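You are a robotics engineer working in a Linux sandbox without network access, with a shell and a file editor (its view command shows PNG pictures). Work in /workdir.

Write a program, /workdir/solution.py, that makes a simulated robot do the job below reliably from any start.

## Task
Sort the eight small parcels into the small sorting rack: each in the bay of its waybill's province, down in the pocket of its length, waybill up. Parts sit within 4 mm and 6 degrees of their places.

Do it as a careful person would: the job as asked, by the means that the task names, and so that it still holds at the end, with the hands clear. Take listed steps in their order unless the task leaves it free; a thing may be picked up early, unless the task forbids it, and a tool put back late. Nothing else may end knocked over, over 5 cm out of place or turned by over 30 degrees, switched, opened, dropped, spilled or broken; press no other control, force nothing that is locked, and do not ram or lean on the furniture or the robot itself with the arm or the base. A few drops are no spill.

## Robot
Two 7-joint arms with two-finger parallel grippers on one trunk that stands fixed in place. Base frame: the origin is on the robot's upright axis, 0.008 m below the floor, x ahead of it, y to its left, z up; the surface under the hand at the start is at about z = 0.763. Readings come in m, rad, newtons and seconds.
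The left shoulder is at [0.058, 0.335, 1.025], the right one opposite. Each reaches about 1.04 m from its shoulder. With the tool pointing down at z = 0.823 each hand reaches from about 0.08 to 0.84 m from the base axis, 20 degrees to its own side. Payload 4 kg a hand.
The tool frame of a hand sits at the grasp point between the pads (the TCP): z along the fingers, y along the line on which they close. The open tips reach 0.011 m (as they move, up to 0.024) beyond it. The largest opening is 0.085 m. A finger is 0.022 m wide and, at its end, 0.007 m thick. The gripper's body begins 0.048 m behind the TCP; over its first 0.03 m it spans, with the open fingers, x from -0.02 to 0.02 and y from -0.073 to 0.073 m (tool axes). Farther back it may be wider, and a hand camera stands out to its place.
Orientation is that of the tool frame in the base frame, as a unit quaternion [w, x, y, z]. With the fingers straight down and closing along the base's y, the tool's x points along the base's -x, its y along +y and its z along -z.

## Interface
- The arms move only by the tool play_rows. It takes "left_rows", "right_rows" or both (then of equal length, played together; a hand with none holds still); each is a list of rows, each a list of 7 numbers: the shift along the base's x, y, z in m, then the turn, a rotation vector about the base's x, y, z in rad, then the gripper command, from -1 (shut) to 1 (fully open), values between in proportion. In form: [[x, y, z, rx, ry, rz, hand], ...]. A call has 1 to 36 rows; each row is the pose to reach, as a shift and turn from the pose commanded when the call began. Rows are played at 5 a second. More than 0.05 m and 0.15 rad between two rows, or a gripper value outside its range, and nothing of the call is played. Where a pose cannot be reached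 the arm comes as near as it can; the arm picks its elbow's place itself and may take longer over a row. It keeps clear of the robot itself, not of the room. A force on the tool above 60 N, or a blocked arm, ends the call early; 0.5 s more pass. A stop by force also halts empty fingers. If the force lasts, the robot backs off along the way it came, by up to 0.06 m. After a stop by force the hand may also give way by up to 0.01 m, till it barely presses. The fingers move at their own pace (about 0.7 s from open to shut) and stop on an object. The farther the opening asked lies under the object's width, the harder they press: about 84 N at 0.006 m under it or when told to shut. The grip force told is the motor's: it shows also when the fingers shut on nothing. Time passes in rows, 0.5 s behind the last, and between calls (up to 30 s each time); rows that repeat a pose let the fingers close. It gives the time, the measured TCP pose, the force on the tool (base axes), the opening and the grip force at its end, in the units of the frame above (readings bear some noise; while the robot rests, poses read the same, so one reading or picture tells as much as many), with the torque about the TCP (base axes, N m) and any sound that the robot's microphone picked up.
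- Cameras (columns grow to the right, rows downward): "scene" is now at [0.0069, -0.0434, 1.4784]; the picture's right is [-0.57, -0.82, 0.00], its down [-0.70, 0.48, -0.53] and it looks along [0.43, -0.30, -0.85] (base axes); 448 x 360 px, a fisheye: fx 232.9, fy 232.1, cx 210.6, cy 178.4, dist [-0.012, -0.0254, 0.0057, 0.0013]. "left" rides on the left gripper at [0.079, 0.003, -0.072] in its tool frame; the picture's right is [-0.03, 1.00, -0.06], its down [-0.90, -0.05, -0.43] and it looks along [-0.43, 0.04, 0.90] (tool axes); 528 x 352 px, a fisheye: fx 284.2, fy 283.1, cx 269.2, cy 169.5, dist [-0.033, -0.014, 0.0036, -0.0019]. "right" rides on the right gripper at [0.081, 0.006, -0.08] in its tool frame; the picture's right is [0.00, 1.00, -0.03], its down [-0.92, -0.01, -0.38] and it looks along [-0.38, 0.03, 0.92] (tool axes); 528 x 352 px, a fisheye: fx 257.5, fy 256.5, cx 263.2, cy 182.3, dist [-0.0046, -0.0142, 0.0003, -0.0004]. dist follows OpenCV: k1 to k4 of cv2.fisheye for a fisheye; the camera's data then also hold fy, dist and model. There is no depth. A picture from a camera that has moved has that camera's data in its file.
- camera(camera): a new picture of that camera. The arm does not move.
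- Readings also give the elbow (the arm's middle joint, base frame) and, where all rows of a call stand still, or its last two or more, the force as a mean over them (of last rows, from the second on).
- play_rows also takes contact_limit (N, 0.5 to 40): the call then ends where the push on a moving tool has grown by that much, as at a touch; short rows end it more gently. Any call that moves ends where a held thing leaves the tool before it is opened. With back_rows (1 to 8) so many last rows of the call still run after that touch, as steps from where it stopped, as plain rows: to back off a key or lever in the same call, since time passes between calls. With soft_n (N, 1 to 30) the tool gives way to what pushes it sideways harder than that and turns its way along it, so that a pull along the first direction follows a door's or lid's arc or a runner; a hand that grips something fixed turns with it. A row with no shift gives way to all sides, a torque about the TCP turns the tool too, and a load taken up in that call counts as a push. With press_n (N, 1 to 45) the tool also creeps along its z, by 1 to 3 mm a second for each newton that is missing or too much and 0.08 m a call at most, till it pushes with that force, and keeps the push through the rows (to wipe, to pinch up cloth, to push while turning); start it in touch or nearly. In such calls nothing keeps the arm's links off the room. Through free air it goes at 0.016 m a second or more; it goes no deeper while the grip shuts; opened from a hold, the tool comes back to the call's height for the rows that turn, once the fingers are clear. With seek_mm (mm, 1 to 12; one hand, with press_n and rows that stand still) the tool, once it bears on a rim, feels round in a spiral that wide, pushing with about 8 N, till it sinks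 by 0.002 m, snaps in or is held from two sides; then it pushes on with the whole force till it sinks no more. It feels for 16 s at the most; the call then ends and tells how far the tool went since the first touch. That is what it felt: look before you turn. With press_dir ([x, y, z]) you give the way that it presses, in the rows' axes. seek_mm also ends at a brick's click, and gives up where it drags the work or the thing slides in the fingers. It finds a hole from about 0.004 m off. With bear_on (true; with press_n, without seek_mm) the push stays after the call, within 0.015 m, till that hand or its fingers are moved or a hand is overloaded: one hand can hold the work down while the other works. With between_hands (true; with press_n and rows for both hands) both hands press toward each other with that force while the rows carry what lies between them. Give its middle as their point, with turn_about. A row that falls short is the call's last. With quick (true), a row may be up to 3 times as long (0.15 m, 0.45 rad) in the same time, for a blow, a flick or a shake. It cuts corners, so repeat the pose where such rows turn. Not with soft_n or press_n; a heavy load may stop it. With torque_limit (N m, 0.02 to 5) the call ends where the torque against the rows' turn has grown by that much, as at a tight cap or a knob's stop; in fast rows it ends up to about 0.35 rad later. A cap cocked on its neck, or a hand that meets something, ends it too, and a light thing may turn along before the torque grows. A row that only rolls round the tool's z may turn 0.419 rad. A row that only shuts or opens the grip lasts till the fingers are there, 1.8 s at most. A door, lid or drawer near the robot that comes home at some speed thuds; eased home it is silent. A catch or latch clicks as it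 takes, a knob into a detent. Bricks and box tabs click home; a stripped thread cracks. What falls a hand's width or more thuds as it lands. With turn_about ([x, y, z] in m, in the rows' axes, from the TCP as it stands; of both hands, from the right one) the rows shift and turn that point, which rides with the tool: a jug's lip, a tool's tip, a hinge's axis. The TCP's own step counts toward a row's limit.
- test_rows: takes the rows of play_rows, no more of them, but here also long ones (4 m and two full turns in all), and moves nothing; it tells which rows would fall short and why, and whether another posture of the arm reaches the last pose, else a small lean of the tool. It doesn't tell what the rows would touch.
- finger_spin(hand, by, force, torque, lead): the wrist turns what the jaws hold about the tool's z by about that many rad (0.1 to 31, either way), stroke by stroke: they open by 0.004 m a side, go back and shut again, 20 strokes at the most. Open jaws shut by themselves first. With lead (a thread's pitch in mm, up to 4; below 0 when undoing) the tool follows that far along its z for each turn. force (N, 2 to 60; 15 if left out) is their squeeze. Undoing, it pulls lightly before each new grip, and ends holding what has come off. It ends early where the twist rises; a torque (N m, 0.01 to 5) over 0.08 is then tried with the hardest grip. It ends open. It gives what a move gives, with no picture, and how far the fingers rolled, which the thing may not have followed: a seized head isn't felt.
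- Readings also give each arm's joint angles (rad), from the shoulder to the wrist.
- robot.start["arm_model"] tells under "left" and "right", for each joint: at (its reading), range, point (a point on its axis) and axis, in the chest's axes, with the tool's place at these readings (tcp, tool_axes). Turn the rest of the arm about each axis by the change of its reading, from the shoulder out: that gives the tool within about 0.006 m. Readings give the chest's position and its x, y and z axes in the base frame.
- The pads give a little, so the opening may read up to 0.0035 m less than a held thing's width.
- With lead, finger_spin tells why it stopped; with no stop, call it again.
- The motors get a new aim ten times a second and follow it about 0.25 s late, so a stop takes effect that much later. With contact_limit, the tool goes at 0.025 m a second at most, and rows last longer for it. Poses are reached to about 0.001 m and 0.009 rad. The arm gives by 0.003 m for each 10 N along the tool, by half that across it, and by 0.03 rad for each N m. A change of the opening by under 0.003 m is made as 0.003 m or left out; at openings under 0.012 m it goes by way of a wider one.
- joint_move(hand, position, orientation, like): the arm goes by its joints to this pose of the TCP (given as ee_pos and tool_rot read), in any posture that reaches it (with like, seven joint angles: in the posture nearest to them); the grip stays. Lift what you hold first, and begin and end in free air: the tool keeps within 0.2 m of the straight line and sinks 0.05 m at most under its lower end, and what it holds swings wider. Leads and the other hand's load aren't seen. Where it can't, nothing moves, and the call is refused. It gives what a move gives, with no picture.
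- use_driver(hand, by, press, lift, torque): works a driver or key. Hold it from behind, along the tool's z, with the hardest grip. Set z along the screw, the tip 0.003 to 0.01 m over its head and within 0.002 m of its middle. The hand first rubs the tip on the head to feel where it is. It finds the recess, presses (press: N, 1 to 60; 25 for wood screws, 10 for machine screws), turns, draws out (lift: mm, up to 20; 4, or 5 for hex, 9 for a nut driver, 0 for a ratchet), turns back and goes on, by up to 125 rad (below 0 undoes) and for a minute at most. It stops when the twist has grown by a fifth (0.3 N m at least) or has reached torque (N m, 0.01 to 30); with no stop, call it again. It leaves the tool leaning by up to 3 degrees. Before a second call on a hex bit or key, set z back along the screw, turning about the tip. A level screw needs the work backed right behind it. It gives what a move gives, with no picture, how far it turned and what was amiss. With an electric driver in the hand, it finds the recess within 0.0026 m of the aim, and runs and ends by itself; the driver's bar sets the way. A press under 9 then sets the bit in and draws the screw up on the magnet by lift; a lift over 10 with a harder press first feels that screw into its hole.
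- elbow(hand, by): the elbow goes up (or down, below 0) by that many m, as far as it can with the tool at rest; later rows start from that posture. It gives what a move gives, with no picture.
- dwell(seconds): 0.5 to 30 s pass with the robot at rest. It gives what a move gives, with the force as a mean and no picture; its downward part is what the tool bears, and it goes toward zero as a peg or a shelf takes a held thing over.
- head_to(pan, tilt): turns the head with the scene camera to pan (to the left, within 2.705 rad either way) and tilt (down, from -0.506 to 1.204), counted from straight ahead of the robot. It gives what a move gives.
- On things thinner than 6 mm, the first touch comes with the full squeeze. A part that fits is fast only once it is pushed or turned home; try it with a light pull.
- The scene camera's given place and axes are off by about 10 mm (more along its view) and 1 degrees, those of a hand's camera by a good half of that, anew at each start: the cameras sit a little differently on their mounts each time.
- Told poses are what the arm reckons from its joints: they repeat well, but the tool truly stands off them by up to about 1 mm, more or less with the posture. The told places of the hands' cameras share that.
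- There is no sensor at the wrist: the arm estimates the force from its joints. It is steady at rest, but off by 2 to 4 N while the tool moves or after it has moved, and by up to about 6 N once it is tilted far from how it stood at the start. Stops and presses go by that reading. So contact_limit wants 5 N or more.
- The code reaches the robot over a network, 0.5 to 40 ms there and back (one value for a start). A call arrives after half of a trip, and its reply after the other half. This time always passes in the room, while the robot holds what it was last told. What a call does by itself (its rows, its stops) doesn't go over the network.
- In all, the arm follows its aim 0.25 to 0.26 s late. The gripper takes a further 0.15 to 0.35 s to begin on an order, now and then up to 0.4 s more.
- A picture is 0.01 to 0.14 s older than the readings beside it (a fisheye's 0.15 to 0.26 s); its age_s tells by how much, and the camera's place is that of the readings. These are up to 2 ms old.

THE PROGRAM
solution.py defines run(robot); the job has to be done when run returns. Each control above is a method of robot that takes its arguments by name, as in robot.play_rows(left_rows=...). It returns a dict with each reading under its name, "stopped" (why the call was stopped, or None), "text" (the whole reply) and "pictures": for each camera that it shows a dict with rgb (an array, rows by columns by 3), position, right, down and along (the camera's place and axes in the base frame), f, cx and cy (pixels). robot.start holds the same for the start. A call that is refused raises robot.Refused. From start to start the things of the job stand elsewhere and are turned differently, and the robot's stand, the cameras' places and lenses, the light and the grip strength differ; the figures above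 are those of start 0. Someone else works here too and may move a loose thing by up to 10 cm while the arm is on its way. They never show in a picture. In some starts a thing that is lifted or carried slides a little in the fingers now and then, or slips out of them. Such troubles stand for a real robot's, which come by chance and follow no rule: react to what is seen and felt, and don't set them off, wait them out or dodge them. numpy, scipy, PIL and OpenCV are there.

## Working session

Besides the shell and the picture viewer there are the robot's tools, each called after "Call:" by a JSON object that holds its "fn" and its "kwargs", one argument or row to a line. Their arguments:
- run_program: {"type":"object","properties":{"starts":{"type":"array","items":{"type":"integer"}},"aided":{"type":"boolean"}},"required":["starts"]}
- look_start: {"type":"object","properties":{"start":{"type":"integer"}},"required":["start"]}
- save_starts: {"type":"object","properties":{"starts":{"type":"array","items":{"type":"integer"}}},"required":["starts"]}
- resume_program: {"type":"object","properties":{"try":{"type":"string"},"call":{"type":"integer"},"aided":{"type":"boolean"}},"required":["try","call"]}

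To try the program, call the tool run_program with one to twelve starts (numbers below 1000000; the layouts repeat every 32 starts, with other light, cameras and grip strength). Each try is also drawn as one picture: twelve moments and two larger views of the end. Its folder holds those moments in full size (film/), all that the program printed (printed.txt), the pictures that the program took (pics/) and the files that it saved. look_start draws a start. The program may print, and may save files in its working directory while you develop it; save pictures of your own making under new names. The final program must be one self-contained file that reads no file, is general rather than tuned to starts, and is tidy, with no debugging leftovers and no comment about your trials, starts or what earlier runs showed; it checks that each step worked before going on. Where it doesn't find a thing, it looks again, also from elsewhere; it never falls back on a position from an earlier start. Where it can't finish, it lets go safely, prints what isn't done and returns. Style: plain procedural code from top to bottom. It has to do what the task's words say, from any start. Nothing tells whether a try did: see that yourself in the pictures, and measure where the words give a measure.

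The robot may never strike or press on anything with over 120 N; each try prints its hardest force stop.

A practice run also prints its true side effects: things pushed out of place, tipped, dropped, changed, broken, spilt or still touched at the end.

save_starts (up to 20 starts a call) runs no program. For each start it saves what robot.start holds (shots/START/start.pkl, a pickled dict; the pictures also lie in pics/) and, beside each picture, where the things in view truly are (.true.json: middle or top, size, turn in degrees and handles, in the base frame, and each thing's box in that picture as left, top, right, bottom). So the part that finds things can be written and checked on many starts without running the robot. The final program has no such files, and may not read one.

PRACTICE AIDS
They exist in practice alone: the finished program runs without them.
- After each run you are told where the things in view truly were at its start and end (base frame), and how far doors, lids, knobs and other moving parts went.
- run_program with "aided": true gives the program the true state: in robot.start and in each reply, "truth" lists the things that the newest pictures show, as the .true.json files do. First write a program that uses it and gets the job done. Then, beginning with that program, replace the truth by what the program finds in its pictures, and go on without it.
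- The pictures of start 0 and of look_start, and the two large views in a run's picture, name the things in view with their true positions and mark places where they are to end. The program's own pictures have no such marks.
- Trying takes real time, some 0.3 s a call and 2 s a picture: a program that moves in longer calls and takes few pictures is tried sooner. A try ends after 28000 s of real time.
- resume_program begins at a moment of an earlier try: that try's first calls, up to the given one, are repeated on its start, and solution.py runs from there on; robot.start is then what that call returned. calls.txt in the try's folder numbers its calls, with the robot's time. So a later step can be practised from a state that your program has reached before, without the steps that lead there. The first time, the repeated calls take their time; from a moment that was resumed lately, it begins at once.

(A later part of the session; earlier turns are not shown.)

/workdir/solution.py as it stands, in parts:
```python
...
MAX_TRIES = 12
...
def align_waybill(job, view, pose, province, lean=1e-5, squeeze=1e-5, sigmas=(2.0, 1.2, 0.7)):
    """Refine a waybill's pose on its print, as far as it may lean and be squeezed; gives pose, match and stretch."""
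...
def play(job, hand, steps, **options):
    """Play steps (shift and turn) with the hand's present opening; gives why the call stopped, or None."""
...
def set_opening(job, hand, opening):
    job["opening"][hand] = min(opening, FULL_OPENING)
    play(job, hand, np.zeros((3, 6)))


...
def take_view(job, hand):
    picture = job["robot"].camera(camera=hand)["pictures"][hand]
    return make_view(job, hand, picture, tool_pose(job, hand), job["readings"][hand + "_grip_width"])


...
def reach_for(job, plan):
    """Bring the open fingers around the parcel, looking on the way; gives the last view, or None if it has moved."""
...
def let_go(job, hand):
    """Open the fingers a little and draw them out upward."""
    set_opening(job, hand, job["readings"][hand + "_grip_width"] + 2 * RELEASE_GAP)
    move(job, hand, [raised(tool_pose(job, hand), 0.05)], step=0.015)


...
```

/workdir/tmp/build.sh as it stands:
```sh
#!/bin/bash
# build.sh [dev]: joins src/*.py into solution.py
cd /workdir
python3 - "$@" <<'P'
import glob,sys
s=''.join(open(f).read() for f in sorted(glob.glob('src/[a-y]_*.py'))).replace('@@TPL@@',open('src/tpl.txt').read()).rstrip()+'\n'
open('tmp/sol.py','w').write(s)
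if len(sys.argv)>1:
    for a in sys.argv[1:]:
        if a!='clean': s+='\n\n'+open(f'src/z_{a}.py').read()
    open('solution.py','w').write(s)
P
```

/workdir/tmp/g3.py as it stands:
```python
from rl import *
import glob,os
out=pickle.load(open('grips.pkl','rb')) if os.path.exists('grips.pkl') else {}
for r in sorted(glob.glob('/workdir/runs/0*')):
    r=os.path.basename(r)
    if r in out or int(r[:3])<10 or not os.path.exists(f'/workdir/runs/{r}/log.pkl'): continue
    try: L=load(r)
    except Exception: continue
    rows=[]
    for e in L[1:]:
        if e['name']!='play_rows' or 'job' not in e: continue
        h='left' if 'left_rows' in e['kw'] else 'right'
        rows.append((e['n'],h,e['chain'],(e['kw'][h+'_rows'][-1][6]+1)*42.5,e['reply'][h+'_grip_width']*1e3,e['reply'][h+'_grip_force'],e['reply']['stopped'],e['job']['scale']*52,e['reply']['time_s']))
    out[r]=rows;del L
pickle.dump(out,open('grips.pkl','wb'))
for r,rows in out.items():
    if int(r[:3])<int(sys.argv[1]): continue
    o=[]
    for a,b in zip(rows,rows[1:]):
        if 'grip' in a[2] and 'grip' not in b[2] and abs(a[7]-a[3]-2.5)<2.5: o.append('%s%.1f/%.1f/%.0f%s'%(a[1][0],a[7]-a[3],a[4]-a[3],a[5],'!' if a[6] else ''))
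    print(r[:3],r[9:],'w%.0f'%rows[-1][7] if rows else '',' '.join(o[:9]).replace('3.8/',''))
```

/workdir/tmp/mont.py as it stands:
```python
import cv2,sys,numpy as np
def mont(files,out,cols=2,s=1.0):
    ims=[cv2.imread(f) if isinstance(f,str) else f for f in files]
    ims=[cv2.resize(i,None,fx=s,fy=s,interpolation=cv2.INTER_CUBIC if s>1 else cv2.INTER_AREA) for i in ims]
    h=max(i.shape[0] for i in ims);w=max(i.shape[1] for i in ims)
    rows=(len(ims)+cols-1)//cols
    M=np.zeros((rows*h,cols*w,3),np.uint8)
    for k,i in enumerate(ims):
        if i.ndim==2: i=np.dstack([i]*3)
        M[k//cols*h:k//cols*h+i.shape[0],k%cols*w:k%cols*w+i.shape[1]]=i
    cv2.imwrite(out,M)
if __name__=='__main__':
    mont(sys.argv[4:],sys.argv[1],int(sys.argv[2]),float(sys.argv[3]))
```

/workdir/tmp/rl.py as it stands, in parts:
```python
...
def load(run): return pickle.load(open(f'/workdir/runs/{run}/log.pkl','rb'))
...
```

```bash
cd /workdir/tmp && sed -i "s/if e\['name'\]!='play_rows'/if e.get('name')!='play_rows'/" g3.py && python3 g3.py 10 2>&1 | cut -c1-150
```

```text
011 0  
012 15 w56 r4.6/3.0/10 r4.6/13 l4.6/3.4/12 l4.6/3.4/11 l4.6/3.4/12 l4.6/3.4/12 l4.6/3.4/12 r4.6/3.4/12 r4.6/3.4/12
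012 2 w53 r3.6/0.0/0 r4.6/0.2/0! r3.6/0.3/0 r3.6/0.3/0!
012 5 w48 r2.6/1.8/10 r3.6/2.8/11 r3.6/2.8/15 r3.6/2.8/13 l2.6/1.8/10 l3.6/2.8/16 l3.6/2.8/13 l3.6/2.8/13
012 6 w54 
012 8 w56 r3.6/3.3/19 r3.6/3.3/19 r3.6/2.9/19 r3.6/3.3/20 r3.6/3.3/19 l2.6/2.3/9 l2.6/2.3/14 l2.6/2.3/11
012 9 w56 r3.6/2.1/10 r3.6/2.1/12 r3.6/2.1/12 r3.6/2.1/12 l3.6/2.5/10 l3.6/2.1/11 l3.6/2.1/14 l3.6/2.1/13
021 12 w49 r3.4/11 r3.4/9 r3.4/11 r3.4/10 r3.4/11 l3.4/11 l3.4/9 l3.4/11 l3.4/9
021 13 w56 r3.0/20 r3.0/26 r3.0/28 r3.0/27 l3.0/25 l3.0/19 l3.0/27 l3.0/26
021 14 w55 r2.5/23 r2.5/20 r2.5/23 r3.0/26 l2.5/24 l2.5/21 l2.5/23 l2.5/23
021 16 w49 r3.0/11 r3.0/11 r3.0/14 r3.0/13 l3.0/10 l3.0/12 l3.0/11 l3.0/13
021 17 w49 r1.3/7 r1.3/6 r1.9/10 r0.1/0! l0.1/0! l1.3/5 l1.6/7 l1.6/8
021 18 w53 r3.0/18 r3.0/18 r3.0/19 r3.0/23 l3.0/21 l3.0/18 l3.0/19 l3.0/16
021 19 w53 r2.5/14 r2.5/16 r2.5/15 r2.5/16 l2.5/17 l2.5/18 l2.9/16 l2.5/14
021 2 w53 r0.9/0.8/1 r1.6/0.5/3 r1.1/-0.0/2 r1.1/1.1/1 r0.9/0.8/2 r1.1/-0.0/2 r1.4/0.2/3 l1.1/0.3/2 l0.9/0.8/1
021 21 w50 r3.1/24 r3.1/25 r3.1/26 r3.1/26 l3.1/25 l3.1/26 l3.1/26 l3.1/24
021 6 w54 r2.9/21 r2.9/19 r2.9/20 r2.9/20 l2.9/19 l2.9/19 l2.9/20 l2.9/19
023 17 w49 r1.4/0.4/3 r1.6/0.7/3 r1.6/0.7/4 r1.6/0.7/5 l1.4/0.4/3 l1.4/0.7/3 l1.4/0.7/3 l1.6/0.7/3
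023 2 w52 r1.6/0.6/4 r1.4/0.4/4 r0.9/-0.1/3 r1.4/0.4/3 l1.4/0.4/4 l1.4/0.4/4 l1.4/0.4/3 l1.4/0.4/4
023 28 w56 r4.7/3.9/11 r3.1/8 r3.1/8 r3.1/10 l3.1/10 l3.1/8 l3.1/8 l3.1/10 l3.1/9
023 30 w56 r1.6/0.4/3 r1.9/-0.5/7 r1.9/-0.2/8 r1.9/0.6/3 r1.6/0.7/3 r0.9/0.5/3 l1.9/0.6/3 r0.6/0.6/9 r1.6/0.7/3
026 22 w52 r3.3/21 r3.3/22 r3.3/22 r3.3/23 r3.3/23 l3.3/23 l3.3/23 l3.3/23 l3.3/23
026 23 w51 r2.3/9 r2.3/9 r2.3/10 r2.8/11 r2.3/10 r2.3/11 r2.8/11 l2.3/11 l2.3/11
026 24 w50 r2.3/18 r2.3/17 r2.3/17 r2.3/17 r2.3/17 r2.3/18 r2.3/17 r2.3/18 r2.0/14
026 25 w54 r3.3/22 r3.3/22 r3.3/18 r3.3/22 r3.3/22 r3.3/24 l3.3/23 l3.3/23 l3.3/23
027 100 w48 r3.0/9 r3.0/8 r3.0/9 r3.0/8 l3.0/9 l3.0/8 l3.0/9 l3.0/8
027 101 w48 r2.8/18 r2.8/16 r2.8/21 l2.8/18 l2.8/20 l2.8/17 l2.8/18 r2.8/24
027 102 w54 r2.6/10 r2.6/10 r2.6/10 l2.6/9 l2.6/10 l2.6/10 l2.6/10 l2.6/10
027 103 w51 r1.8/9 r1.6/1.0/4 r1.1/0.5/3 r1.1/0.5/3 l1.4/0.7/4 l1.1/0.5/4 l1.1/0.5/4 l1.1/0.5/3
027 104 w56 r3.1/12 r3.1/14 r3.1/14 l3.1/13 l3.1/13 l3.1/14 l3.1/14 r3.1/14
027 30 w56 r1.6/0.4/3 r1.6/0.4/3 r1.9/-0.2/8 r1.4/0.4/3 r1.4/0.4/3 r1.4/0.4/2 l1.6/0.7/3 l1.9/0.6/3
028 22  
029 22  
030 22 w52 r23 l3.3/23 l3.3/22 l3.3/23 l3.3/23 r3.3/23 r3.3/23 r3.3/24 l23
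032 24 w50 r2.3/21
033 27 w55 r2.4/13 r4.4/2.7/11 r10.0/0! r0.0/1 l1.9/1.0/4 l1.6/0.7/4 l1.6/0.7/4 l1.6/1.0/4 r1.6/1.0/4
033 29 w49 r2.3/23 r2.7/24 r2.7/18 r2.7/24 r2.7/24 r2.7/25 l2.7/23 r4.5/2.6/28 r2.3/16
033 31 w56 r2.4/18 r2.7/18 r2.4/17 r2.4/22 l2.7/16 l2.4/18 l2.7/18 l2.7/18 l2.4/18
033 33 w49 r2.6/24 r4.2/3.0/29 r2.6/26 r2.6/21 r2.6/29 r2.9/27 r2.9/28 l2.6/26 l2.6/26
```

```bash
cd /workdir/tmp && python3 - <<'E'
from rl import *
L=load('033_start27')
ims=[np.asarray(L[n]['reply']['pictures'][L[n]['kw']['camera']]['rgb'])[...,::-1] for n in (342,344,346,350,358,361) if L[n]['name']=='camera']
print(len(ims));mont(ims,'a.png',3,0.9)
for n in range(345,362):
    r=L[n]['reply']
    if 'time_s' in r and L[n]['name']!='camera': print(n,r['time_s'],r['right_grip_width'],r['right_grip_force'],round((L[n]['kw']['right_rows'][-1][6]+1)*42.5,1),r['right_force'],r.get('right_mean force'),[k for k in r if 'sound' in k],r.get('sound'))
E
```

```text
5
345 1104.6 0.0713 0.1 70.6 [-0.4, -1.1, -1.8] [-0.37, -1.04, -1.82] [] None
347 1108.0 0.0608 0.1 50.8 [1.0, -1.6, -0.4] [0.16, -1.2, -0.86] [] None
348 1109.7 0.0697 0.0 69.8 [0.3, -1.5, -0.6] [0.34, -1.47, -0.56] [] None
349 1111.4 0.0697 0.1 69.8 [0.6, 0.3, -0.4] [0.4, -0.04, -0.45] [] None
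351 1114.6 0.0697 0.0 70.6 [1.2, -0.6, -0.8] [1.37, -0.84, -1.08] [] None
353 1119.2 0.0697 0.1 70.6 [1.4, -0.7, -1.3] [1.59, -0.81, -1.3] [] None
355 1123.3 0.0699 0.0 70.6 [2.3, -0.6, -3.7] [1.58, -0.81, -2.52] [] None
357 1127.5 0.0697 0.0 70.6 [1.8, -1.5, -0.9] [1.78, -1.41, -1.18] [] None
359 1130.3 0.0508 1.1 50.8 [1.4, -1.2, -0.4] [1.53, -1.22, -0.56] [] None
360 1136.8 0.0508 0.0 50.8 [0.8, -2.3, -3.4] None [] None
361 1137.8 0.0508 0.7 50.8 [0.3, -0.8, -2.9] None [] None
```

View /workdir/tmp/a.png

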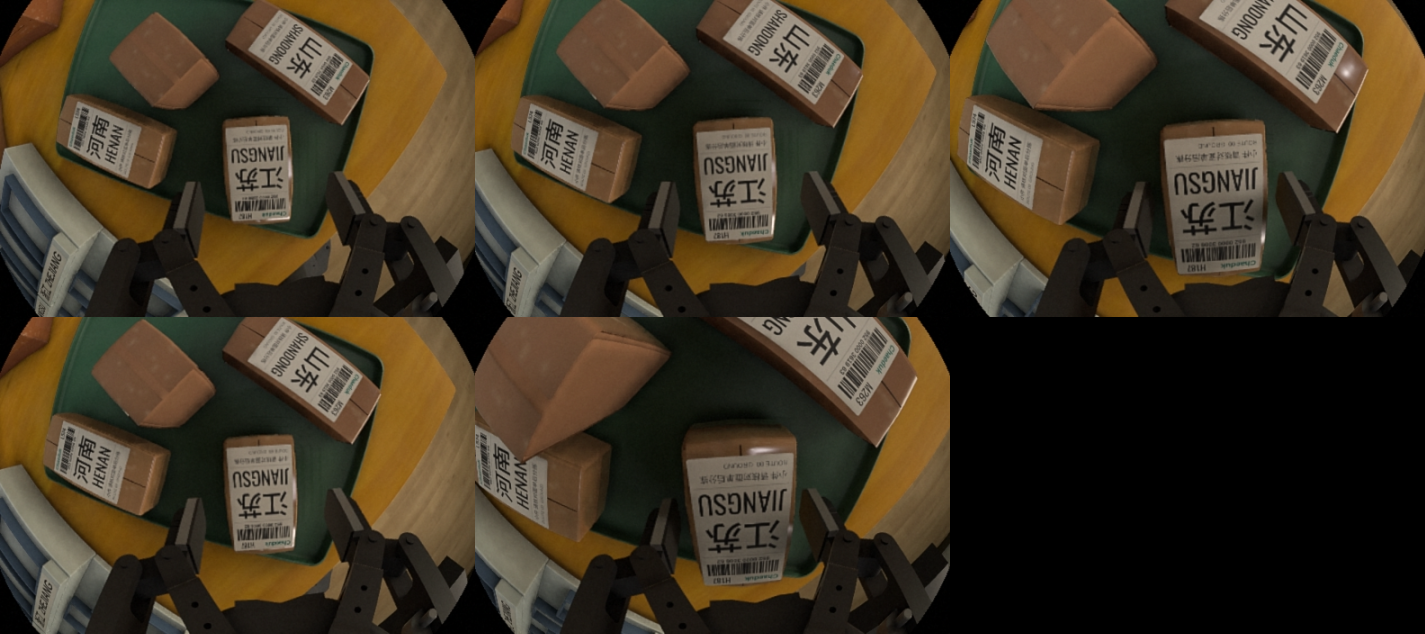

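```bash
cd /workdir && cat > src/z_exp.py <<'E'
_SERIES = [("fast", [3.8] * 22), ("slow", [3.8] * 22), ("slow", np.arange(0.5, 6.3, 0.25)), ("fast", np.arange(1.5, 6.3, 0.25))]
_count = [0]
_G = open("grips.txt", "w")


def transfer(job, plan):
    hand, kind = plan["hand"], plan["kind"]
    job["tries"][kind].append(job["parcels"][kind] @ plan["grip"])
    view = reach_for(job, plan)
    if not view:
        return
    job["tries"][kind] *= MAX_TRIES
    mode, series = _SERIES[(_count[0] + _count[0] // 4 * 2) % len(_SERIES)]
    _count[0] += 1
    w, out, pose = plan["span"], [], job["parcels"][kind]
    w0 = align_waybill(job, view, pose, kind[0], squeeze=0.1)[2]
    for i, s in enumerate(series):
        set_opening(job, hand, w + (0.016 if mode == "fast" else max(0.0012, 0.0032 - s / 1e3)))
        job["opening"][hand] = w - s / 1e3
        stop = play(job, hand, np.zeros((3, 6)))
        r = job["readings"]
        out.append("%.2f:%.1f/%.0f%s" % (s, (w - r[hand + "_grip_width"]) * 1e3, r[hand + "_grip_force"], "!" if stop else ""))
        if i == 0 and s == 3.8 or s in (1.5, 2.5):
            out[-1] += "n%.1f" % (1e3 * w * (w0 - align_waybill(job, take_view(job, hand), pose, kind[0], squeeze=0.1)[2]))
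        if s > 2 and r[hand + "_grip_force"] < 1.5:
            break
    print(kind[0][:3], kind[1], hand, mode, " ".join(out).replace("3.80:", ""), file=_G, flush=True)
    let_go(job, hand)
    if _count[0] == 8:
        raise RuntimeError("enough")
E
tmp/build.sh log exp; sed -i 's/^    print("Not sorted.*/    pass/' solution.py
```

```text
(no output)
```

Call:
{"fn": "run_program", "kwargs": {
  "starts": [27,23],
  "aided": true
}}

```text
start 27: the program ran to its end; ended at 550 s after 333 calls; force stops 0; side effects: small jiangsu short broken; small shandong long broken; small shandong short broken; picture: runs/034_start27/film.png
truly, at the start (base frame, m): long small parcel middle [0.514, 0.393, 0.77], turned 102.0 degrees; short small parcel middle [0.657, 0.375, 0.773], turned 54.0 degrees; short small parcel middle [0.543, -0.314, 0.771], turned 49.0 degrees; long small parcel middle [0.585, -0.407, 0.768], turned 100.0 degrees; short small parcel middle [0.536, 0.304, 0.774], turned 92.0 degrees; long small parcel middle [0.679, 0.284, 0.769], turned 77.0 degrees; long small parcel middle [0.661, -0.239, 0.771], turned -67.0 degrees; short small parcel middle [0.695, -0.331, 0.772], turned -97.0 degrees; small sorting rack middle [0.6, 0.035, 0.784], turned -86.0 degrees; green post tray middle [0.63, -0.32, 0.752], turned -62.0 degrees; grey post tray middle [0.6, 0.339, 0.752], turned -90.0 degrees
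truly, at the end (base frame, m): long small parcel middle [0.516, 0.393, 0.77], turned 102.0 degrees; short small parcel middle [0.657, 0.375, 0.773], turned 54.0 degrees; short small parcel middle [0.544, -0.315, 0.771], turned 48.0 degrees; long small parcel middle [0.586, -0.407, 0.768], turned 100.0 degrees; short small parcel middle [0.537, 0.303, 0.774], turned 92.0 degrees; long small parcel middle [0.68, 0.284, 0.769], turned 76.0 degrees; long small parcel middle [0.661, -0.24, 0.771], turned -67.0 degrees; short small parcel middle [0.696, -0.332, 0.772], turned -98.0 degrees; grey post tray middle [0.6, 0.339, 0.752], turned -90.0 degrees; green post tray middle [0.63, -0.32, 0.752], turned -62.0 degrees
Stopped: enough

start 23: the program ran to its end; ended at 576 s after 342 calls; force stops 0; side effects: small henan long broken; picture: runs/034_start23/film.png
truly, at the start (base frame, m): long small parcel middle [0.575, 0.27, 0.784], turned 96.0 degrees; short small parcel middle [0.53, -0.313, 0.787], turned -64.0 degrees; short small parcel middle [0.679, -0.418, 0.785], turned 147.0 degrees; long small parcel middle [0.667, -0.328, 0.782], turned -91.0 degrees; short small parcel middle [0.542, 0.188, 0.788], turned -78.0 degrees; long small parcel middle [0.521, -0.411, 0.783], turned 94.0 degrees; long small parcel middle [0.684, 0.168, 0.785], turned -93.0 degrees; short small parcel middle [0.689, 0.282, 0.786], turned -146.0 degrees; small sorting rack middle [0.573, -0.081, 0.796], turned -90.0 degrees; grey post tray middle [0.635, 0.227, 0.767], turned -93.0 degrees; green post tray middle [0.591, -0.375, 0.767], turned -91.0 degrees
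truly, at the end (base frame, m): long small parcel middle [0.575, 0.269, 0.784], turned 96.0 degrees; short small parcel middle [0.531, -0.312, 0.787], turned -64.0 degrees; short small parcel middle [0.681, -0.417, 0.785], turned 147.0 degrees; long small parcel middle [0.667, -0.328, 0.782], turned -91.0 degrees; short small parcel middle [0.542, 0.188, 0.788], turned -78.0 degrees; long small parcel middle [0.521, -0.411, 0.783], turned 94.0 degrees; long small parcel middle [0.684, 0.168, 0.785], turned -94.0 degrees; short small parcel middle [0.69, 0.281, 0.786], turned -146.0 degrees; green post tray middle [0.591, -0.375, 0.767], turned -91.0 degrees; grey post tray middle [0.635, 0.227, 0.767], turned -93.0 degrees
Stopped: enough
```

```bash
cd /workdir && cat runs/034_start27/grips.txt; echo; cat runs/034_start23/grips.txt
```

```text
ZHE short right fast 1.3/14n1.2 1.3/13 1.3/13 1.3/13 1.3/13 1.3/12 1.3/13 1.3/13 1.3/13 1.3/13 1.3/13 1.3/13 1.3/12 1.3/13 1.3/13 1.3/13 1.3/13 1.3/12 1.3/13 1.3/13 1.3/13 1.3/13
JIA short right slow 1.3/10n1.2 1.3/9 1.3/10 1.3/9 1.3/10 1.3/9 2.1/11 2.1/10 1.6/6 2.1/8 2.1/11 2.1/7 2.1/10 2.1/6 -6.3/0!
SHA long right slow 0.50:0.2/1 0.75:0.5/2 1.00:0.2/0 1.25:0.5/3 1.50:0.5/4n0.3 1.75:0.5/4 2.00:0.5/4 2.25:6.2/27! 2.50:2.4/0n4.6
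HEN long right fast 1.50:0.5/4n0.6 1.75:0.8/5 2.00:0.8/4 2.25:1.3/1!
HEN short left slow 0.50:0.2/0 0.75:0.2/0 1.00:0.5/2 1.25:0.2/1 1.50:0.5/3n0.4 1.75:0.8/3 2.00:0.8/4 2.25:0.8/4 2.50:1.3/1!n1.3
SHA short left fast 1.50:0.5/4n0.4 1.75:0.8/4 2.00:0.8/5 2.25:2.1/0!
ZHE long left fast 1.3/12n1.2 1.3/13 1.3/13 1.3/13 1.3/13 1.3/13 1.3/13 1.3/13 1.3/13 1.3/13 1.3/13 1.3/13 1.3/13 1.3/13 1.3/13 1.3/13 1.3/13 1.3/13 1.3/13 1.3/13 1.3/13 1.3/13
JIA long left slow 1.3/13n1.4 1.3/13 1.3/13 1.3/13 1.3/13 1.3/14 1.3/13 1.3/13 1.3/13 1.3/13 1.3/13 1.3/13 1.3/13 1.3/13 1.3/13 1.3/13 1.3/13 1.3/13 1.3/14 1.3/14 1.3/13 1.3/13

HEN short right fast 1.4/9n1.0 1.4/10 1.4/10 1.4/10 1.4/11 1.4/11 1.4/11 1.4/10 1.4/11 1.4/11 1.4/11 1.4/11 1.4/11 1.4/10 1.4/11 1.4/10 1.4/11 1.4/10 1.4/10 1.4/10 1.4/11 1.4/11
JIA short right slow 1.4/10n1.0 1.4/11 1.4/10 1.4/10 1.4/11 1.4/11 1.4/10 1.4/11 1.4/10 1.4/11 1.4/10 1.4/11 1.4/10 1.4/11 1.4/10 1.4/11 1.4/10 1.4/11 1.4/12 1.4/11 1.4/10 1.4/10
JIA long right slow 0.50:0.1/1 0.75:0.1/0 1.00:0.1/2 1.25:0.4/3 1.50:0.4/2n0.5 1.75:-2.3/0! 2.00:1.7/0 2.25:1.7/0
SHA short right fast 1.50:0.4/3n0.5 1.75:0.4/3 2.00:2.5/0! 2.25:2.5/0
SHA long right slow 0.50:0.1/0 0.75:0.1/0 1.00:0.4/2 1.25:0.4/3 1.50:0.4/2n0.2 1.75:-1.5/0! 2.00:1.7/0 2.25:1.7/0
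HEN long left fast 1.50:-0.2/1!n3.8 1.75:1.7/0 2.00:1.7/0 2.25:1.7/0
ZHE long left fast 1.4/11n1.0 1.4/12 1.4/10 1.4/11 1.4/10 1.4/11 1.4/11 1.4/11 1.4/11 1.4/10 1.4/11 1.4/10 1.4/11 1.4/10 1.4/10 1.4/11 1.4/11 1.4/10 1.4/10 1.4/10 1.4/12 1.4/10
ZHE short left slow 1.4/10n1.2 1.4/10 1.4/10 1.4/10 1.4/10 1.4/10 1.4/10 1.4/11 1.4/10 1.4/10 1.4/10 1.4/12 1.4/11 1.4/10 1.4/10 1.4/10 1.4/12 1.4/11 1.4/10 1.4/10 1.4/10 1.4/11
```

```bash
cd /workdir && cat > src/z_exp.py <<'E'
_count = [0]
_G = open("grips.txt", "w")


def transfer(job, plan):
    hand, kind = plan["hand"], plan["kind"]
    job["tries"][kind].append(job["parcels"][kind] @ plan["grip"])
    view = reach_for(job, plan)
    if not view:
        return
    job["tries"][kind] *= MAX_TRIES
    mode = ["still", "moving", "dwell", "one"][_count[0]]
    _count[0] += 1
    w = plan["span"]

    def rows(n):
        a = np.zeros((n, 6))
        if mode == "moving":
            a[:, 2] = 0.0015 * np.sin(np.pi * (np.arange(n) + 1) / n)
        return a
    for s in np.arange(1.0, 3.3, 0.25):
        set_opening(job, hand, w + 0.008)
        job["opening"][hand] = w - s / 1e3
        out = []
        for n in (1, 1, 1, 1, 1, 1, 1, 1, 1) if mode == "one" else (4, 4, 4, 10, 20):
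            if mode == "dwell" and out:
                job["readings"].update(job["robot"].dwell(seconds=n * 0.2 + 0.5))
                stop = None
            else:
                stop = play(job, hand, rows(n))
            r = job["readings"]
            out.append("%.1f/%.0f%s" % ((w - r[hand + "_grip_width"]) * 1e3, r[hand + "_grip_force"], "!" if stop else ""))
        print(mode, s, " ".join(out), file=_G, flush=True)
    let_go(job, hand)
    if _count[0] == 4:
        raise RuntimeError("enough")
E
tmp/build.sh log exp; sed -i 's/^    print("Not sorted.*/    pass/' solution.py
```

```text
(no output)
```

Call:
{"fn": "run_program", "kwargs": {
  "starts": [100],
  "aided": true
}}

```text
start 100: the program ran to its end; ended at 667 s after 355 calls; force stops 0; side effects: none; picture: runs/035_start100/film.png
truly, at the start (base frame, m): long small parcel middle [0.499, -0.357, 0.769], turned -101.0 degrees; short small parcel middle [0.632, -0.361, 0.772], turned -153.0 degrees; short small parcel middle [0.782, 0.331, 0.77], turned 132.0 degrees; long small parcel middle [0.644, -0.262, 0.768], turned -101.0 degrees; short small parcel middle [0.485, -0.271, 0.773], turned -101.0 degrees; long small parcel middle [0.733, 0.236, 0.769], turned 38.0 degrees; long small parcel middle [0.612, 0.373, 0.77], turned 135.0 degrees; short small parcel middle [0.591, 0.251, 0.771], turned 67.0 degrees; grey post tray middle [0.677, 0.307, 0.754], turned -103.0 degrees; green post tray middle [0.571, -0.314, 0.754], turned -97.0 degrees; small sorting rack middle [0.628, 0.007, 0.781], turned -110.0 degrees
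truly, at the end (base frame, m): long small parcel middle [0.499, -0.356, 0.769], turned -101.0 degrees; short small parcel middle [0.632, -0.36, 0.772], turned -153.0 degrees; short small parcel middle [0.782, 0.331, 0.77], turned 132.0 degrees; long small parcel middle [0.644, -0.262, 0.768], turned -101.0 degrees; short small parcel middle [0.485, -0.271, 0.773], turned -101.0 degrees; long small parcel middle [0.733, 0.236, 0.769], turned 38.0 degrees; long small parcel middle [0.612, 0.373, 0.77], turned 135.0 degrees; short small parcel middle [0.591, 0.251, 0.771], turned 67.0 degrees; green post tray middle [0.571, -0.314, 0.754], turned -97.0 degrees; grey post tray middle [0.677, 0.307, 0.754], turned -103.0 degrees
Stopped: enough
```

```bash
cd /workdir && cat runs/035_start100/grips.txt
```

```text
still 1.0 -0.1/2 -0.1/2 -0.1/2 -0.1/2 -0.1/2
still 1.25 0.5/2 0.5/3 0.5/2 0.5/2 0.5/2
still 1.5 0.5/2 0.5/3 0.5/2 0.5/3 0.5/3
still 1.75 0.5/2 0.5/3 0.5/2 0.5/2 0.5/3
still 2.0 0.5/4 0.5/3 0.5/4 0.5/3 0.5/3
still 2.25 0.5/5 0.5/5 0.5/5 0.5/5 0.5/5
still 2.5 0.5/6 0.5/6 0.5/6 0.5/6 0.5/5
still 2.75 0.5/6 0.5/5 0.5/6 0.5/5 0.5/6
still 3.0 0.5/5 0.5/6 0.5/6 0.5/5 0.5/5
still 3.25 0.8/8 0.8/8 0.8/8 0.8/7 0.8/7
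moving 1.0 0.5/2 0.5/2 0.5/2 0.5/2 0.5/2
moving 1.25 0.5/3 0.5/3 0.5/3 0.5/3 0.5/3
moving 1.5 0.5/3 0.5/3 0.5/2 0.5/3 0.5/3
moving 1.75 0.5/3 0.5/3 0.5/3 0.5/3 0.5/3
moving 2.0 0.5/4 0.5/4 0.5/4 0.5/3 0.5/4
moving 2.25 0.5/6 0.5/6 0.5/6 0.5/6 0.5/5
moving 2.5 0.5/6 0.5/6 0.5/6 0.5/6 0.5/6
moving 2.75 0.5/6 0.5/6 0.5/6 0.5/6 0.5/6
moving 3.0 0.5/6 0.5/6 0.5/6 0.5/6 0.5/5
moving 3.25 0.8/8 0.8/8 0.8/8 0.8/8 0.8/8
dwell 1.0 0.5/2 0.5/2 0.5/2 0.5/2 0.5/2
dwell 1.25 0.5/2 0.5/3 0.5/2 0.5/2 0.5/3
dwell 1.5 0.5/3 0.5/3 0.5/3 0.5/3 0.5/2
dwell 1.75 0.5/2 0.5/3 0.5/3 0.5/3 0.5/2
dwell 2.0 0.5/5 0.5/5 0.5/5 0.5/5 0.5/5
dwell 2.25 0.5/5 0.5/6 0.5/5 0.5/6 0.5/6
dwell 2.5 0.5/6 0.5/6 0.5/6 0.5/5 0.5/6
dwell 2.75 0.5/6 0.5/6 0.5/6 0.5/5 0.5/6
dwell 3.0 0.5/6 0.5/5 0.5/6 0.5/6 0.5/5
dwell 3.25 0.8/8 0.8/8 0.8/8 0.8/8 0.8/8
one 1.0 -0.1/2 -0.1/2 -0.1/2 -0.1/2 -0.1/2 -0.1/2 -0.1/2 -0.1/2 -0.1/2
one 1.25 -0.1/3 -0.1/2 -0.1/3 -0.1/2 -0.1/2 -0.1/2 -0.1/2 -0.1/2 -0.1/3
one 1.5 0.5/2 0.5/3 0.5/3 0.5/3 0.5/3 0.5/3 0.5/3 0.5/2 0.5/2
one 1.75 0.5/4 0.5/4 0.5/4 0.5/4 0.5/3 0.5/3 0.5/3 0.5/3 0.5/3
one 2.0 0.5/6 0.5/6 0.5/6 0.5/6 0.5/5 0.5/6 0.5/6 0.5/6 0.5/6
one 2.25 0.5/6 0.5/6 0.5/6 0.5/6 0.5/5 0.5/6 0.5/6 0.5/5 0.5/6
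one 2.5 0.5/6 0.5/6 0.5/6 0.5/6 0.5/6 0.5/6 0.5/6 0.5/6 0.5/5
one 2.75 0.5/6 0.5/6 0.5/6 0.5/6 0.5/6 0.5/6 0.5/5 0.5/6 0.5/6
one 3.0 0.5/8 0.5/7 0.5/8 0.5/8 0.5/8 0.5/8 0.5/8 0.5/9 0.5/8
one 3.25 0.5/8 0.5/8 0.5/8 0.5/8 0.5/8 0.5/8 0.5/8 0.5/8 0.5/8
```

```bash
cd /workdir && ls src tmp bak && cat tmp/build.sh && cat src/a_base.py src/c_move.py
```

```text
bak:
src1
src2

src:
a_base.py
b_see.py
c_move.py
d_survey.py
e_plan.py
f_work.py
tpl.txt
z_drop.py
z_exp.py
z_grip.py
z_lift.py
z_log.py
z_reach.py
z_resume.py

tmp:
a.png
b.png
build.sh
cases.pkl
ce.py
ce2.py
ed.py
ft.py
g.py
g2.py
g3.py
geo.py
gh.py
gr.py
grips.pkl
job0.pkl
job11.pkl
job20.pkl
job26.pkl
job4.pkl
job7.pkl
js.py
keep.py
labels.pkl
lib.py
log_sol.py
mkcases.py
mktpl.py
mktpl2.py
mont.py
motion_dev.py
o4.txt
o5.txt
oor.py
pl.sh
r1.pkl
r2.pkl
resume.txt
rl.py
searches.pkl
show.sh
sol.py
solution_v2.py
sq.py
sv.py
t1.py
t10.py
t11.py
t12.py
t13.py
t14.py
t15.py
t16.py
t2.py
t3.py
t4.py
t5.py
t6.py
t7.py
t8.py
t9.py
tpl.pkl
tpl.py
tpl_old.txt
#!/bin/bash
# build.sh [dev]: joins src/*.py into solution.py
cd /workdir
python3 - "$@" <<'P'
import glob,sys
s=''.join(open(f).read() for f in sorted(glob.glob('src/[a-y]_*.py'))).replace('@@TPL@@',open('src/tpl.txt').read()).rstrip()+'\n'
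open('tmp/sol.py','w').write(s)
if len(sys.argv)>1:
    for a in sys.argv[1:]:
        if a!='clean': s+='\n\n'+open(f'src/z_{a}.py').read()
    open('solution.py','w').write(s)
P
"""Sort eight small parcels into the sorting rack by province and length.

The hand cameras find the rack and are calibrated on it. Each waybill is then read and located by matching its
print, and each parcel is gripped across its width, measured again in the fingers and lowered into its pocket.

Poses are 4 x 4 matrices in the base frame. The rack's frame lies on the table under its middle, with x toward its
back. A parcel's frame lies in the middle of its waybill, with x along its length and z out of the waybill. Sizes
of rack and parcels are design sizes, to be multiplied by the scale that is measured on the rack.
"""
import base64
import contextlib
import functools
import itertools
import zlib

import cv2
import numpy as np
from scipy.linalg import block_diag
from scipy.optimize import linear_sum_assignment
from scipy.spatial.transform import Rotation

PARCEL_WIDTH = 0.052
PARCEL_LENGTH = {"long": 0.115, "short": 0.085}
PARCEL_HEIGHTS = {"long": (0.036, 0.042), "short": (0.042, 0.048)}
TRAY_FLOOR = 0.004

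RACK_HALF_WIDTH = 0.160
ROW_DEPTH = 0.155
ROWS = ((-ROW_DEPTH, 0.016), (0.0, 0.060))  # front edge and floor height of each step
BAYS = [(front, middle, floor) for front, floor in ROWS for middle in (0.0802, -0.0802)]
POCKET_SIDE = {"long": 0.039, "short": -0.039}
POCKET_FRONT = 0.0306
POCKET_PLAY = 0.0023
WALL = 0.0023
RIM = 0.0137
POCKET_DEPTH = 0.0157
PLATE_SPAN = (0.001, 0.0272)
PLATE_HALF_WIDTH = 0.0773
PLATE_TOP = 0.0132
TABLE, BODY, BLUE, PLATE, OTHER = range(5)

HANDS = {"left": 1, "right": -1}
SHOULDER = np.array([0.058, 0.335, 1.025])
ARM_REACH = (0.26, 0.728)  # from the shoulder to the wrist, folded and stretched
WRIST_LENGTH = 0.31  # from the wrist to the TCP
ARM_DOUBT = (0.0005, 0.001)  # how far a hand may be shifted and turned from its reading
FULL_OPENING = 0.085
TOUCH_FORCE, LIGHT_GRIP, SURE_GRIP = 1.2, 2.4, 5.0
LIGHT_SQUEEZE, FIRM_SQUEEZE = 0.0022, 0.0038  # how far under a parcel's width the fingers may be told to close
RELEASE_GAP = 0.0045
TRAVEL_HEIGHT = 0.18
WRIST_PARTS = [((-0.04, -0.04, -0.16), (0.04, 0.04, -0.08)), ((-0.05, -0.05, -0.28), (0.05, 0.05, -0.18)),
               ((0.04, -0.02, -0.11), (0.1, 0.02, -0.06))]
# The hand's yaw and tilt, and the camera's distance, for a look from above and from four sides.
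SEARCH_VIEWS = ((0, 0.4, 0.33), (1.5, -0.35, 0.27), (0, -0.2, 0.29), (-1.5, -0.35, 0.27), (0, 0.95, 0.29))
DRAG_LENGTH = 0.025
MAX_TRIES = 12
UP = np.array([0.0, 0.0, 1.0])

# The waybills' print: one 70 x 42 picture for each province, 1 mm a pixel, ink from 0 to 7.
PROVINCES = ("JIANGSU", "ZHEJIANG", "HENAN", "SHANDONG")
WAYBILL_PRINT = """
@@TPL@@
"""
INK = np.frombuffer(zlib.decompress(base64.b64decode(WAYBILL_PRINT)), np.uint8).reshape(4, 70, 42)
WAYBILLS = dict(zip(PROVINCES, 1 - INK.astype(np.float32) * 0.12))
KINDS = list(itertools.product(PROVINCES, PARCEL_LENGTH))


# ---------------------------------------------------------------- geometry

def frame(position=(0, 0, 0), turn=(0, 0, 0)):
    pose = np.eye(4)
    pose[:3, :3] = Rotation.from_rotvec(turn).as_matrix()
    pose[:3, 3] = position
    return pose


def apply(pose, points):
    return np.asarray(points) @ pose[:3, :3].T + pose[:3, 3]


def local(pose, points):
    return (np.asarray(points) - pose[:3, 3]) @ pose[:3, :3]


def moved(pose, shift=(0, 0, 0), turn=(0, 0, 0)):
    """The pose shifted and turned about its own origin, both in base axes."""
    result = frame(pose[:3, 3] + shift, turn)
    result[:3, :3] = result[:3, :3] @ pose[:3, :3]
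    return result


def at_height(pose, height):
    return moved(pose, UP * (height - pose[2, 3]))


def offset(start, end):
    """The shift and the turn that lead from one pose to another, in base axes."""
    return end[:3, 3] - start[:3, 3], Rotation.from_matrix(end[:3, :3] @ start[:3, :3].T).as_rotvec()


def norm(vector):
    return np.linalg.norm(vector, axis=-1)


def unit(vector):
    return vector / np.maximum(norm(vector), 1e-12)[..., None]


def near(pose, other, distance, angle):
    shift, turn = offset(pose, other)
    return norm(shift) <= distance and norm(turn) <= angle


def heading(pose):
    return np.arctan2(-pose[0, 1], pose[1, 1])


def grid(rows, columns, pitch):
    """Points in a frame's xy plane, laid out like a picture that has x upward and y to the left."""
    x, y = np.mgrid[:rows, :columns]
    return np.dstack([(rows - 1) / 2 - x, (columns - 1) / 2 - y, 0 * x]) * pitch


def box_points(low, high, counts=(2, 2, 2)):
    return np.array(list(itertools.product(*map(np.linspace, low, high, counts))))


def box_distance(box, points):
    """How far points lie outside a box (pose, low corner, high corner); below zero inside it."""
    pose, low, high = box
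    excess = abs(local(pose, points) - (low + high) / 2) - (high - low) / 2
    return norm(np.maximum(excess, 0)) + np.minimum(excess.max(-1), 0)


def pocket_middle(bay, length):
    front, middle, floor = BAYS[bay]
    return np.array([front + POCKET_FRONT + POCKET_PLAY + PARCEL_LENGTH[length] / 2,
                     middle + POCKET_SIDE[length], floor])


def rack_parts():
    """The rack as boxes: low corners, high corners and materials."""
    parts = [(front, -RACK_HALF_WIDTH, 0, front + ROW_DEPTH, RACK_HALF_WIDTH, floor, BODY) for front, floor in ROWS]
    for bay, (front, middle, floor) in enumerate(BAYS):
        parts.append((front + PLATE_SPAN[0], middle - PLATE_HALF_WIDTH, floor,
                      front + PLATE_SPAN[1], middle + PLATE_HALF_WIDTH, floor + PLATE_TOP, PLATE))
        for length, size in PARCEL_LENGTH.items():
            x, y, _ = pocket_middle(bay, length)
            a, b, top = size / 2 + POCKET_PLAY, PARCEL_WIDTH / 2 + POCKET_PLAY, floor + RIM
            parts += [(x - a - WALL, y - b - WALL, floor, x + a + WALL, y - b, top, BLUE),
                      (x - a - WALL, y + b, floor, x + a + WALL, y + b + WALL, top, BLUE),
                      (x - a - WALL, y - b, floor, x - a, y + b, top, BLUE),
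                      (x + a, y - b, floor, x + a + WALL, y + b, top, BLUE)]
    parts = np.array(parts)
    return parts[:, :3], parts[:, 3:6], parts[:, 6].astype(int)


def rack_edge_points(lows, highs):
    """Points along the level edges of the rack's boxes, and the edges' directions."""
    points, directions = [], []
    for low, high in zip(lows, highs):
        for axis in np.eye(3)[:2]:
            count = int((high - low) @ axis / 0.007)
            if count > 1:
                edge = box_points(low + 0.005 * axis, high - 0.005 * axis, np.where(axis, count, 2))
                points.append(edge)
                directions.append(np.tile(axis, (len(edge), 1)))
    return np.vstack(points), np.vstack(directions)


RACK_LOWS, RACK_HIGHS, RACK_MATERIALS = rack_parts()
EDGE_POINTS, EDGE_DIRECTIONS = rack_edge_points(RACK_LOWS[2:], RACK_HIGHS[2:])
BOX_TURNS = [frame(turn=turn) for turn in Rotation.create_group("O").as_rotvec()]
BOTH_WAYS_ROUND = [frame(), frame(turn=np.pi * UP)]


def parcel_size(job, kind):
    height = job["heights"].get(kind, np.mean(PARCEL_HEIGHTS[kind[1]]))
    return job["scale"] * np.array([PARCEL_LENGTH[kind[1]], PARCEL_WIDTH, height])


def parcel_box(job, kind, pose):
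    size = parcel_size(job, kind)
    return pose, size * [-0.5, -0.5, -1], size * [0.5, 0.5, 0]


def parcel_points(job, kind, pose):
    _, low, high = parcel_box(job, kind, pose)
    return apply(pose, box_points(low, high, (7, 3, 3)))


def seat_pose(job, kind):
    """A parcel's pose when it is down in its pocket."""
    floor = pocket_middle(job["bays"][kind[0]], kind[1]) + UP * (RIM - POCKET_DEPTH)
    return job["rack"] @ frame(job["scale"] * floor + UP * parcel_size(job, kind))


def tip_reach(opening):
    """How far the fingertips reach beyond the TCP; they swing on links as they open."""
    return np.sqrt(0.057 ** 2 - (opening / 2 - 0.0063) ** 2) - 0.033


def hand_parts(opening):
    """The hand as boxes in the tool frame: pads, their backs, knuckles and links, then the palm."""
    y, tip = opening / 2, tip_reach(opening)
    parts = []
    for side in (1, -1):
        parts += [((-0.011, side * y, tip - 0.038), (0.011, side * (y + 0.0075), tip)),
                  ((-0.008, side * y, tip - 0.038), (0.008, side * (y + 0.012), tip - 0.011)),
                  ((-0.019, side * y, tip - 0.060), (0.019, side * (y + 0.014), tip - 0.039)),
                  ((-0.014, side * y, -0.080), (0.014, side * (y + 0.031), tip - 0.045))]
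    return parts + [((-0.02, -0.045, -0.08), (0.02, 0.045, -0.048))]



# ---------------------------------------------------------------- moving

def tool_pose(job, hand):
    w, x, y, z = job["readings"][hand + "_tool_rot"]
    return frame(job["readings"][hand + "_ee_pos"], Rotation.from_quat([x, y, z, w]).as_rotvec())


def hand_pose(position, yaw, tilt, roll=0.0):
    """Fingers down, the camera on the side given by yaw, and the fingers leaning toward that side by tilt."""
    return frame(position, Rotation.from_euler("ZYX", [yaw, -tilt, np.pi + roll]).as_rotvec())


def hand_numbers(pose):
    """The position, yaw, tilt and roll of a hand's pose."""
    return np.r_[pose[:3, 3], Rotation.from_matrix(pose[:3, :3] * [1, -1, -1]).as_euler("ZYX") * [1, -1, 1]]


def shoulder(hand):
    return SHOULDER * [1, HANDS[hand], 1]


def nearer_hand(point):
    return "left" if point[1] > 0 else "right"


def overreach(hand, pose):
    """How much the wrist would be too near to the shoulder, and how much too far from it."""
    distance = norm(apply(pose, [0, 0, -WRIST_LENGTH]) - shoulder(hand))
    return ARM_REACH[0] - distance, distance - ARM_REACH[1]


def within_reach(hand, pose, pivot=None):
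    """The pose, leant about the pivot (or else the TCP) as far as the arm needs it to reach there."""
    pivot = pose[:3, 3] if pivot is None else pivot
    lean = 0.01 * unit(np.cross(shoulder(hand) - pivot, pose[:3, 2]))
    for _ in range(70):
        too_near, too_far = overreach(hand, pose)
        if max(too_near, too_far) <= 0:
            break
        pose = frame(pivot, lean * np.sign(too_far)) @ frame(-pivot) @ pose
    return pose


def subdivided(poses, step):
    """Poses along the given ones, at most a step apart; the wrist never turns by way of its stop."""
    result = poses[:1]
    for start, end in zip(map(hand_numbers, poses), map(hand_numbers, poses[1:])):
        count = int(max(norm((end - start)[:3]), norm((end - start)[3:]) / 2.7) / step) + 1
        result += [hand_pose(numbers[:3], *numbers[3:]) for numbers in np.linspace(start, end, count + 1)[1:]]
    return result


def play(job, hand, steps, **options):
    """Play steps (shift and turn) with the hand's present opening; gives why the call stopped, or None."""
    command = float(np.clip(2 * job["opening"][hand] / FULL_OPENING - 1, -1, 1))
    reply = job["robot"].play_rows(**{hand + "_rows": [[*np.ravel(step).tolist(), command] for step in steps]},
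                                   **options)
    job["readings"].update(reply)
    return reply["stopped"]


def move(job, hand, poses, step=0.03, **options):
    """Move through the poses and come to rest; tells whether the hand got there without a stop."""
    poses = [within_reach(hand, pose) for pose in subdivided([tool_pose(job, hand), *poses], step)[1:]]
    poses = subdivided([tool_pose(job, hand), *poses], 0.04)[1:] + poses[-1:] * 2
    for first in range(0, len(poses), 26):
        start, part = tool_pose(job, hand), poses[first:first + 26]
        stopped = play(job, hand, [offset(start, pose) for pose in part], **options)
        if stopped or not near(tool_pose(job, hand), part[-1], 0.004, 0.035):
            job["fell_short"][hand] |= not stopped and not near(tool_pose(job, hand), part[-1], 0.006, 0.045)
            return False
    return True


def set_opening(job, hand, opening):
    job["opening"][hand] = min(opening, FULL_OPENING)
    play(job, hand, np.zeros((3, 6)))


def travel(job, hand, pose):
    """Take the empty hand to a pose, over all that stands on the table."""
    start, height = tool_pose(job, hand), job["rack"][2, 3] + TRAVEL_HEIGHT
    return move(job, hand, [at_height(end, height) for end in (start, pose) if end[2, 3] < height] + [pose])


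def park(job, hand, beyond=0.0):
    """Take the hand to its own side, well beyond the rack and the given y."""
    side, tool = HANDS[hand], tool_pose(job, hand)
    outward = max(side * job["rack"][1, 3] + 0.42, min(side * beyond + 0.25, 0.62), 0.38)
    if side * tool[1, 3] < outward - 0.02 or not near(tool, hand_pose((0.42, tool[1, 3], 1.08), 0, 0.3), 0.03, 0.2):
        travel(job, hand, hand_pose((0.42, side * outward, 1.08), 0, 0.3))


def unwind(job, hand):
    """Bring an arm that has got twisted back to its first posture, high over the table."""
    park(job, hand)
    if tool_pose(job, hand)[2, 3] > job["rack"][2, 3] + TRAVEL_HEIGHT - 0.03:
        with contextlib.suppress(job["robot"].Refused):
            job["readings"].update(job["robot"].joint_move(hand=hand, **job["home"][hand]))
    job["fell_short"][hand] = False


def make_room(job, hand, pose):
    """Get a hand ready to go to a pose, with the other one out of its way."""
    job["busy_hand"] = hand
    for other in set(HANDS) - {hand}:
        park(job, other, pose[1, 3])
    for either in HANDS:
        if job["fell_short"][either] or abs(job["readings"][either + "_joint angles"][4]) > 2.0:
            unwind(job, either)


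def turn_cameras_outward(job):
    """Park both hands, each wrist turning toward the middle of its range, and note their postures."""
    readings = job["readings"]
    for hand, side in HANDS.items():
        play(job, hand, [np.r_[0, 0, 0, 0.1 * side * np.sign(readings[hand + "_joint angles"][6]) * UP]])
        park(job, hand)
        job["home"][hand] = {"position": readings[hand + "_ee_pos"], "orientation": readings[hand + "_tool_rot"],
                             "like": readings[hand + "_joint angles"]}
```

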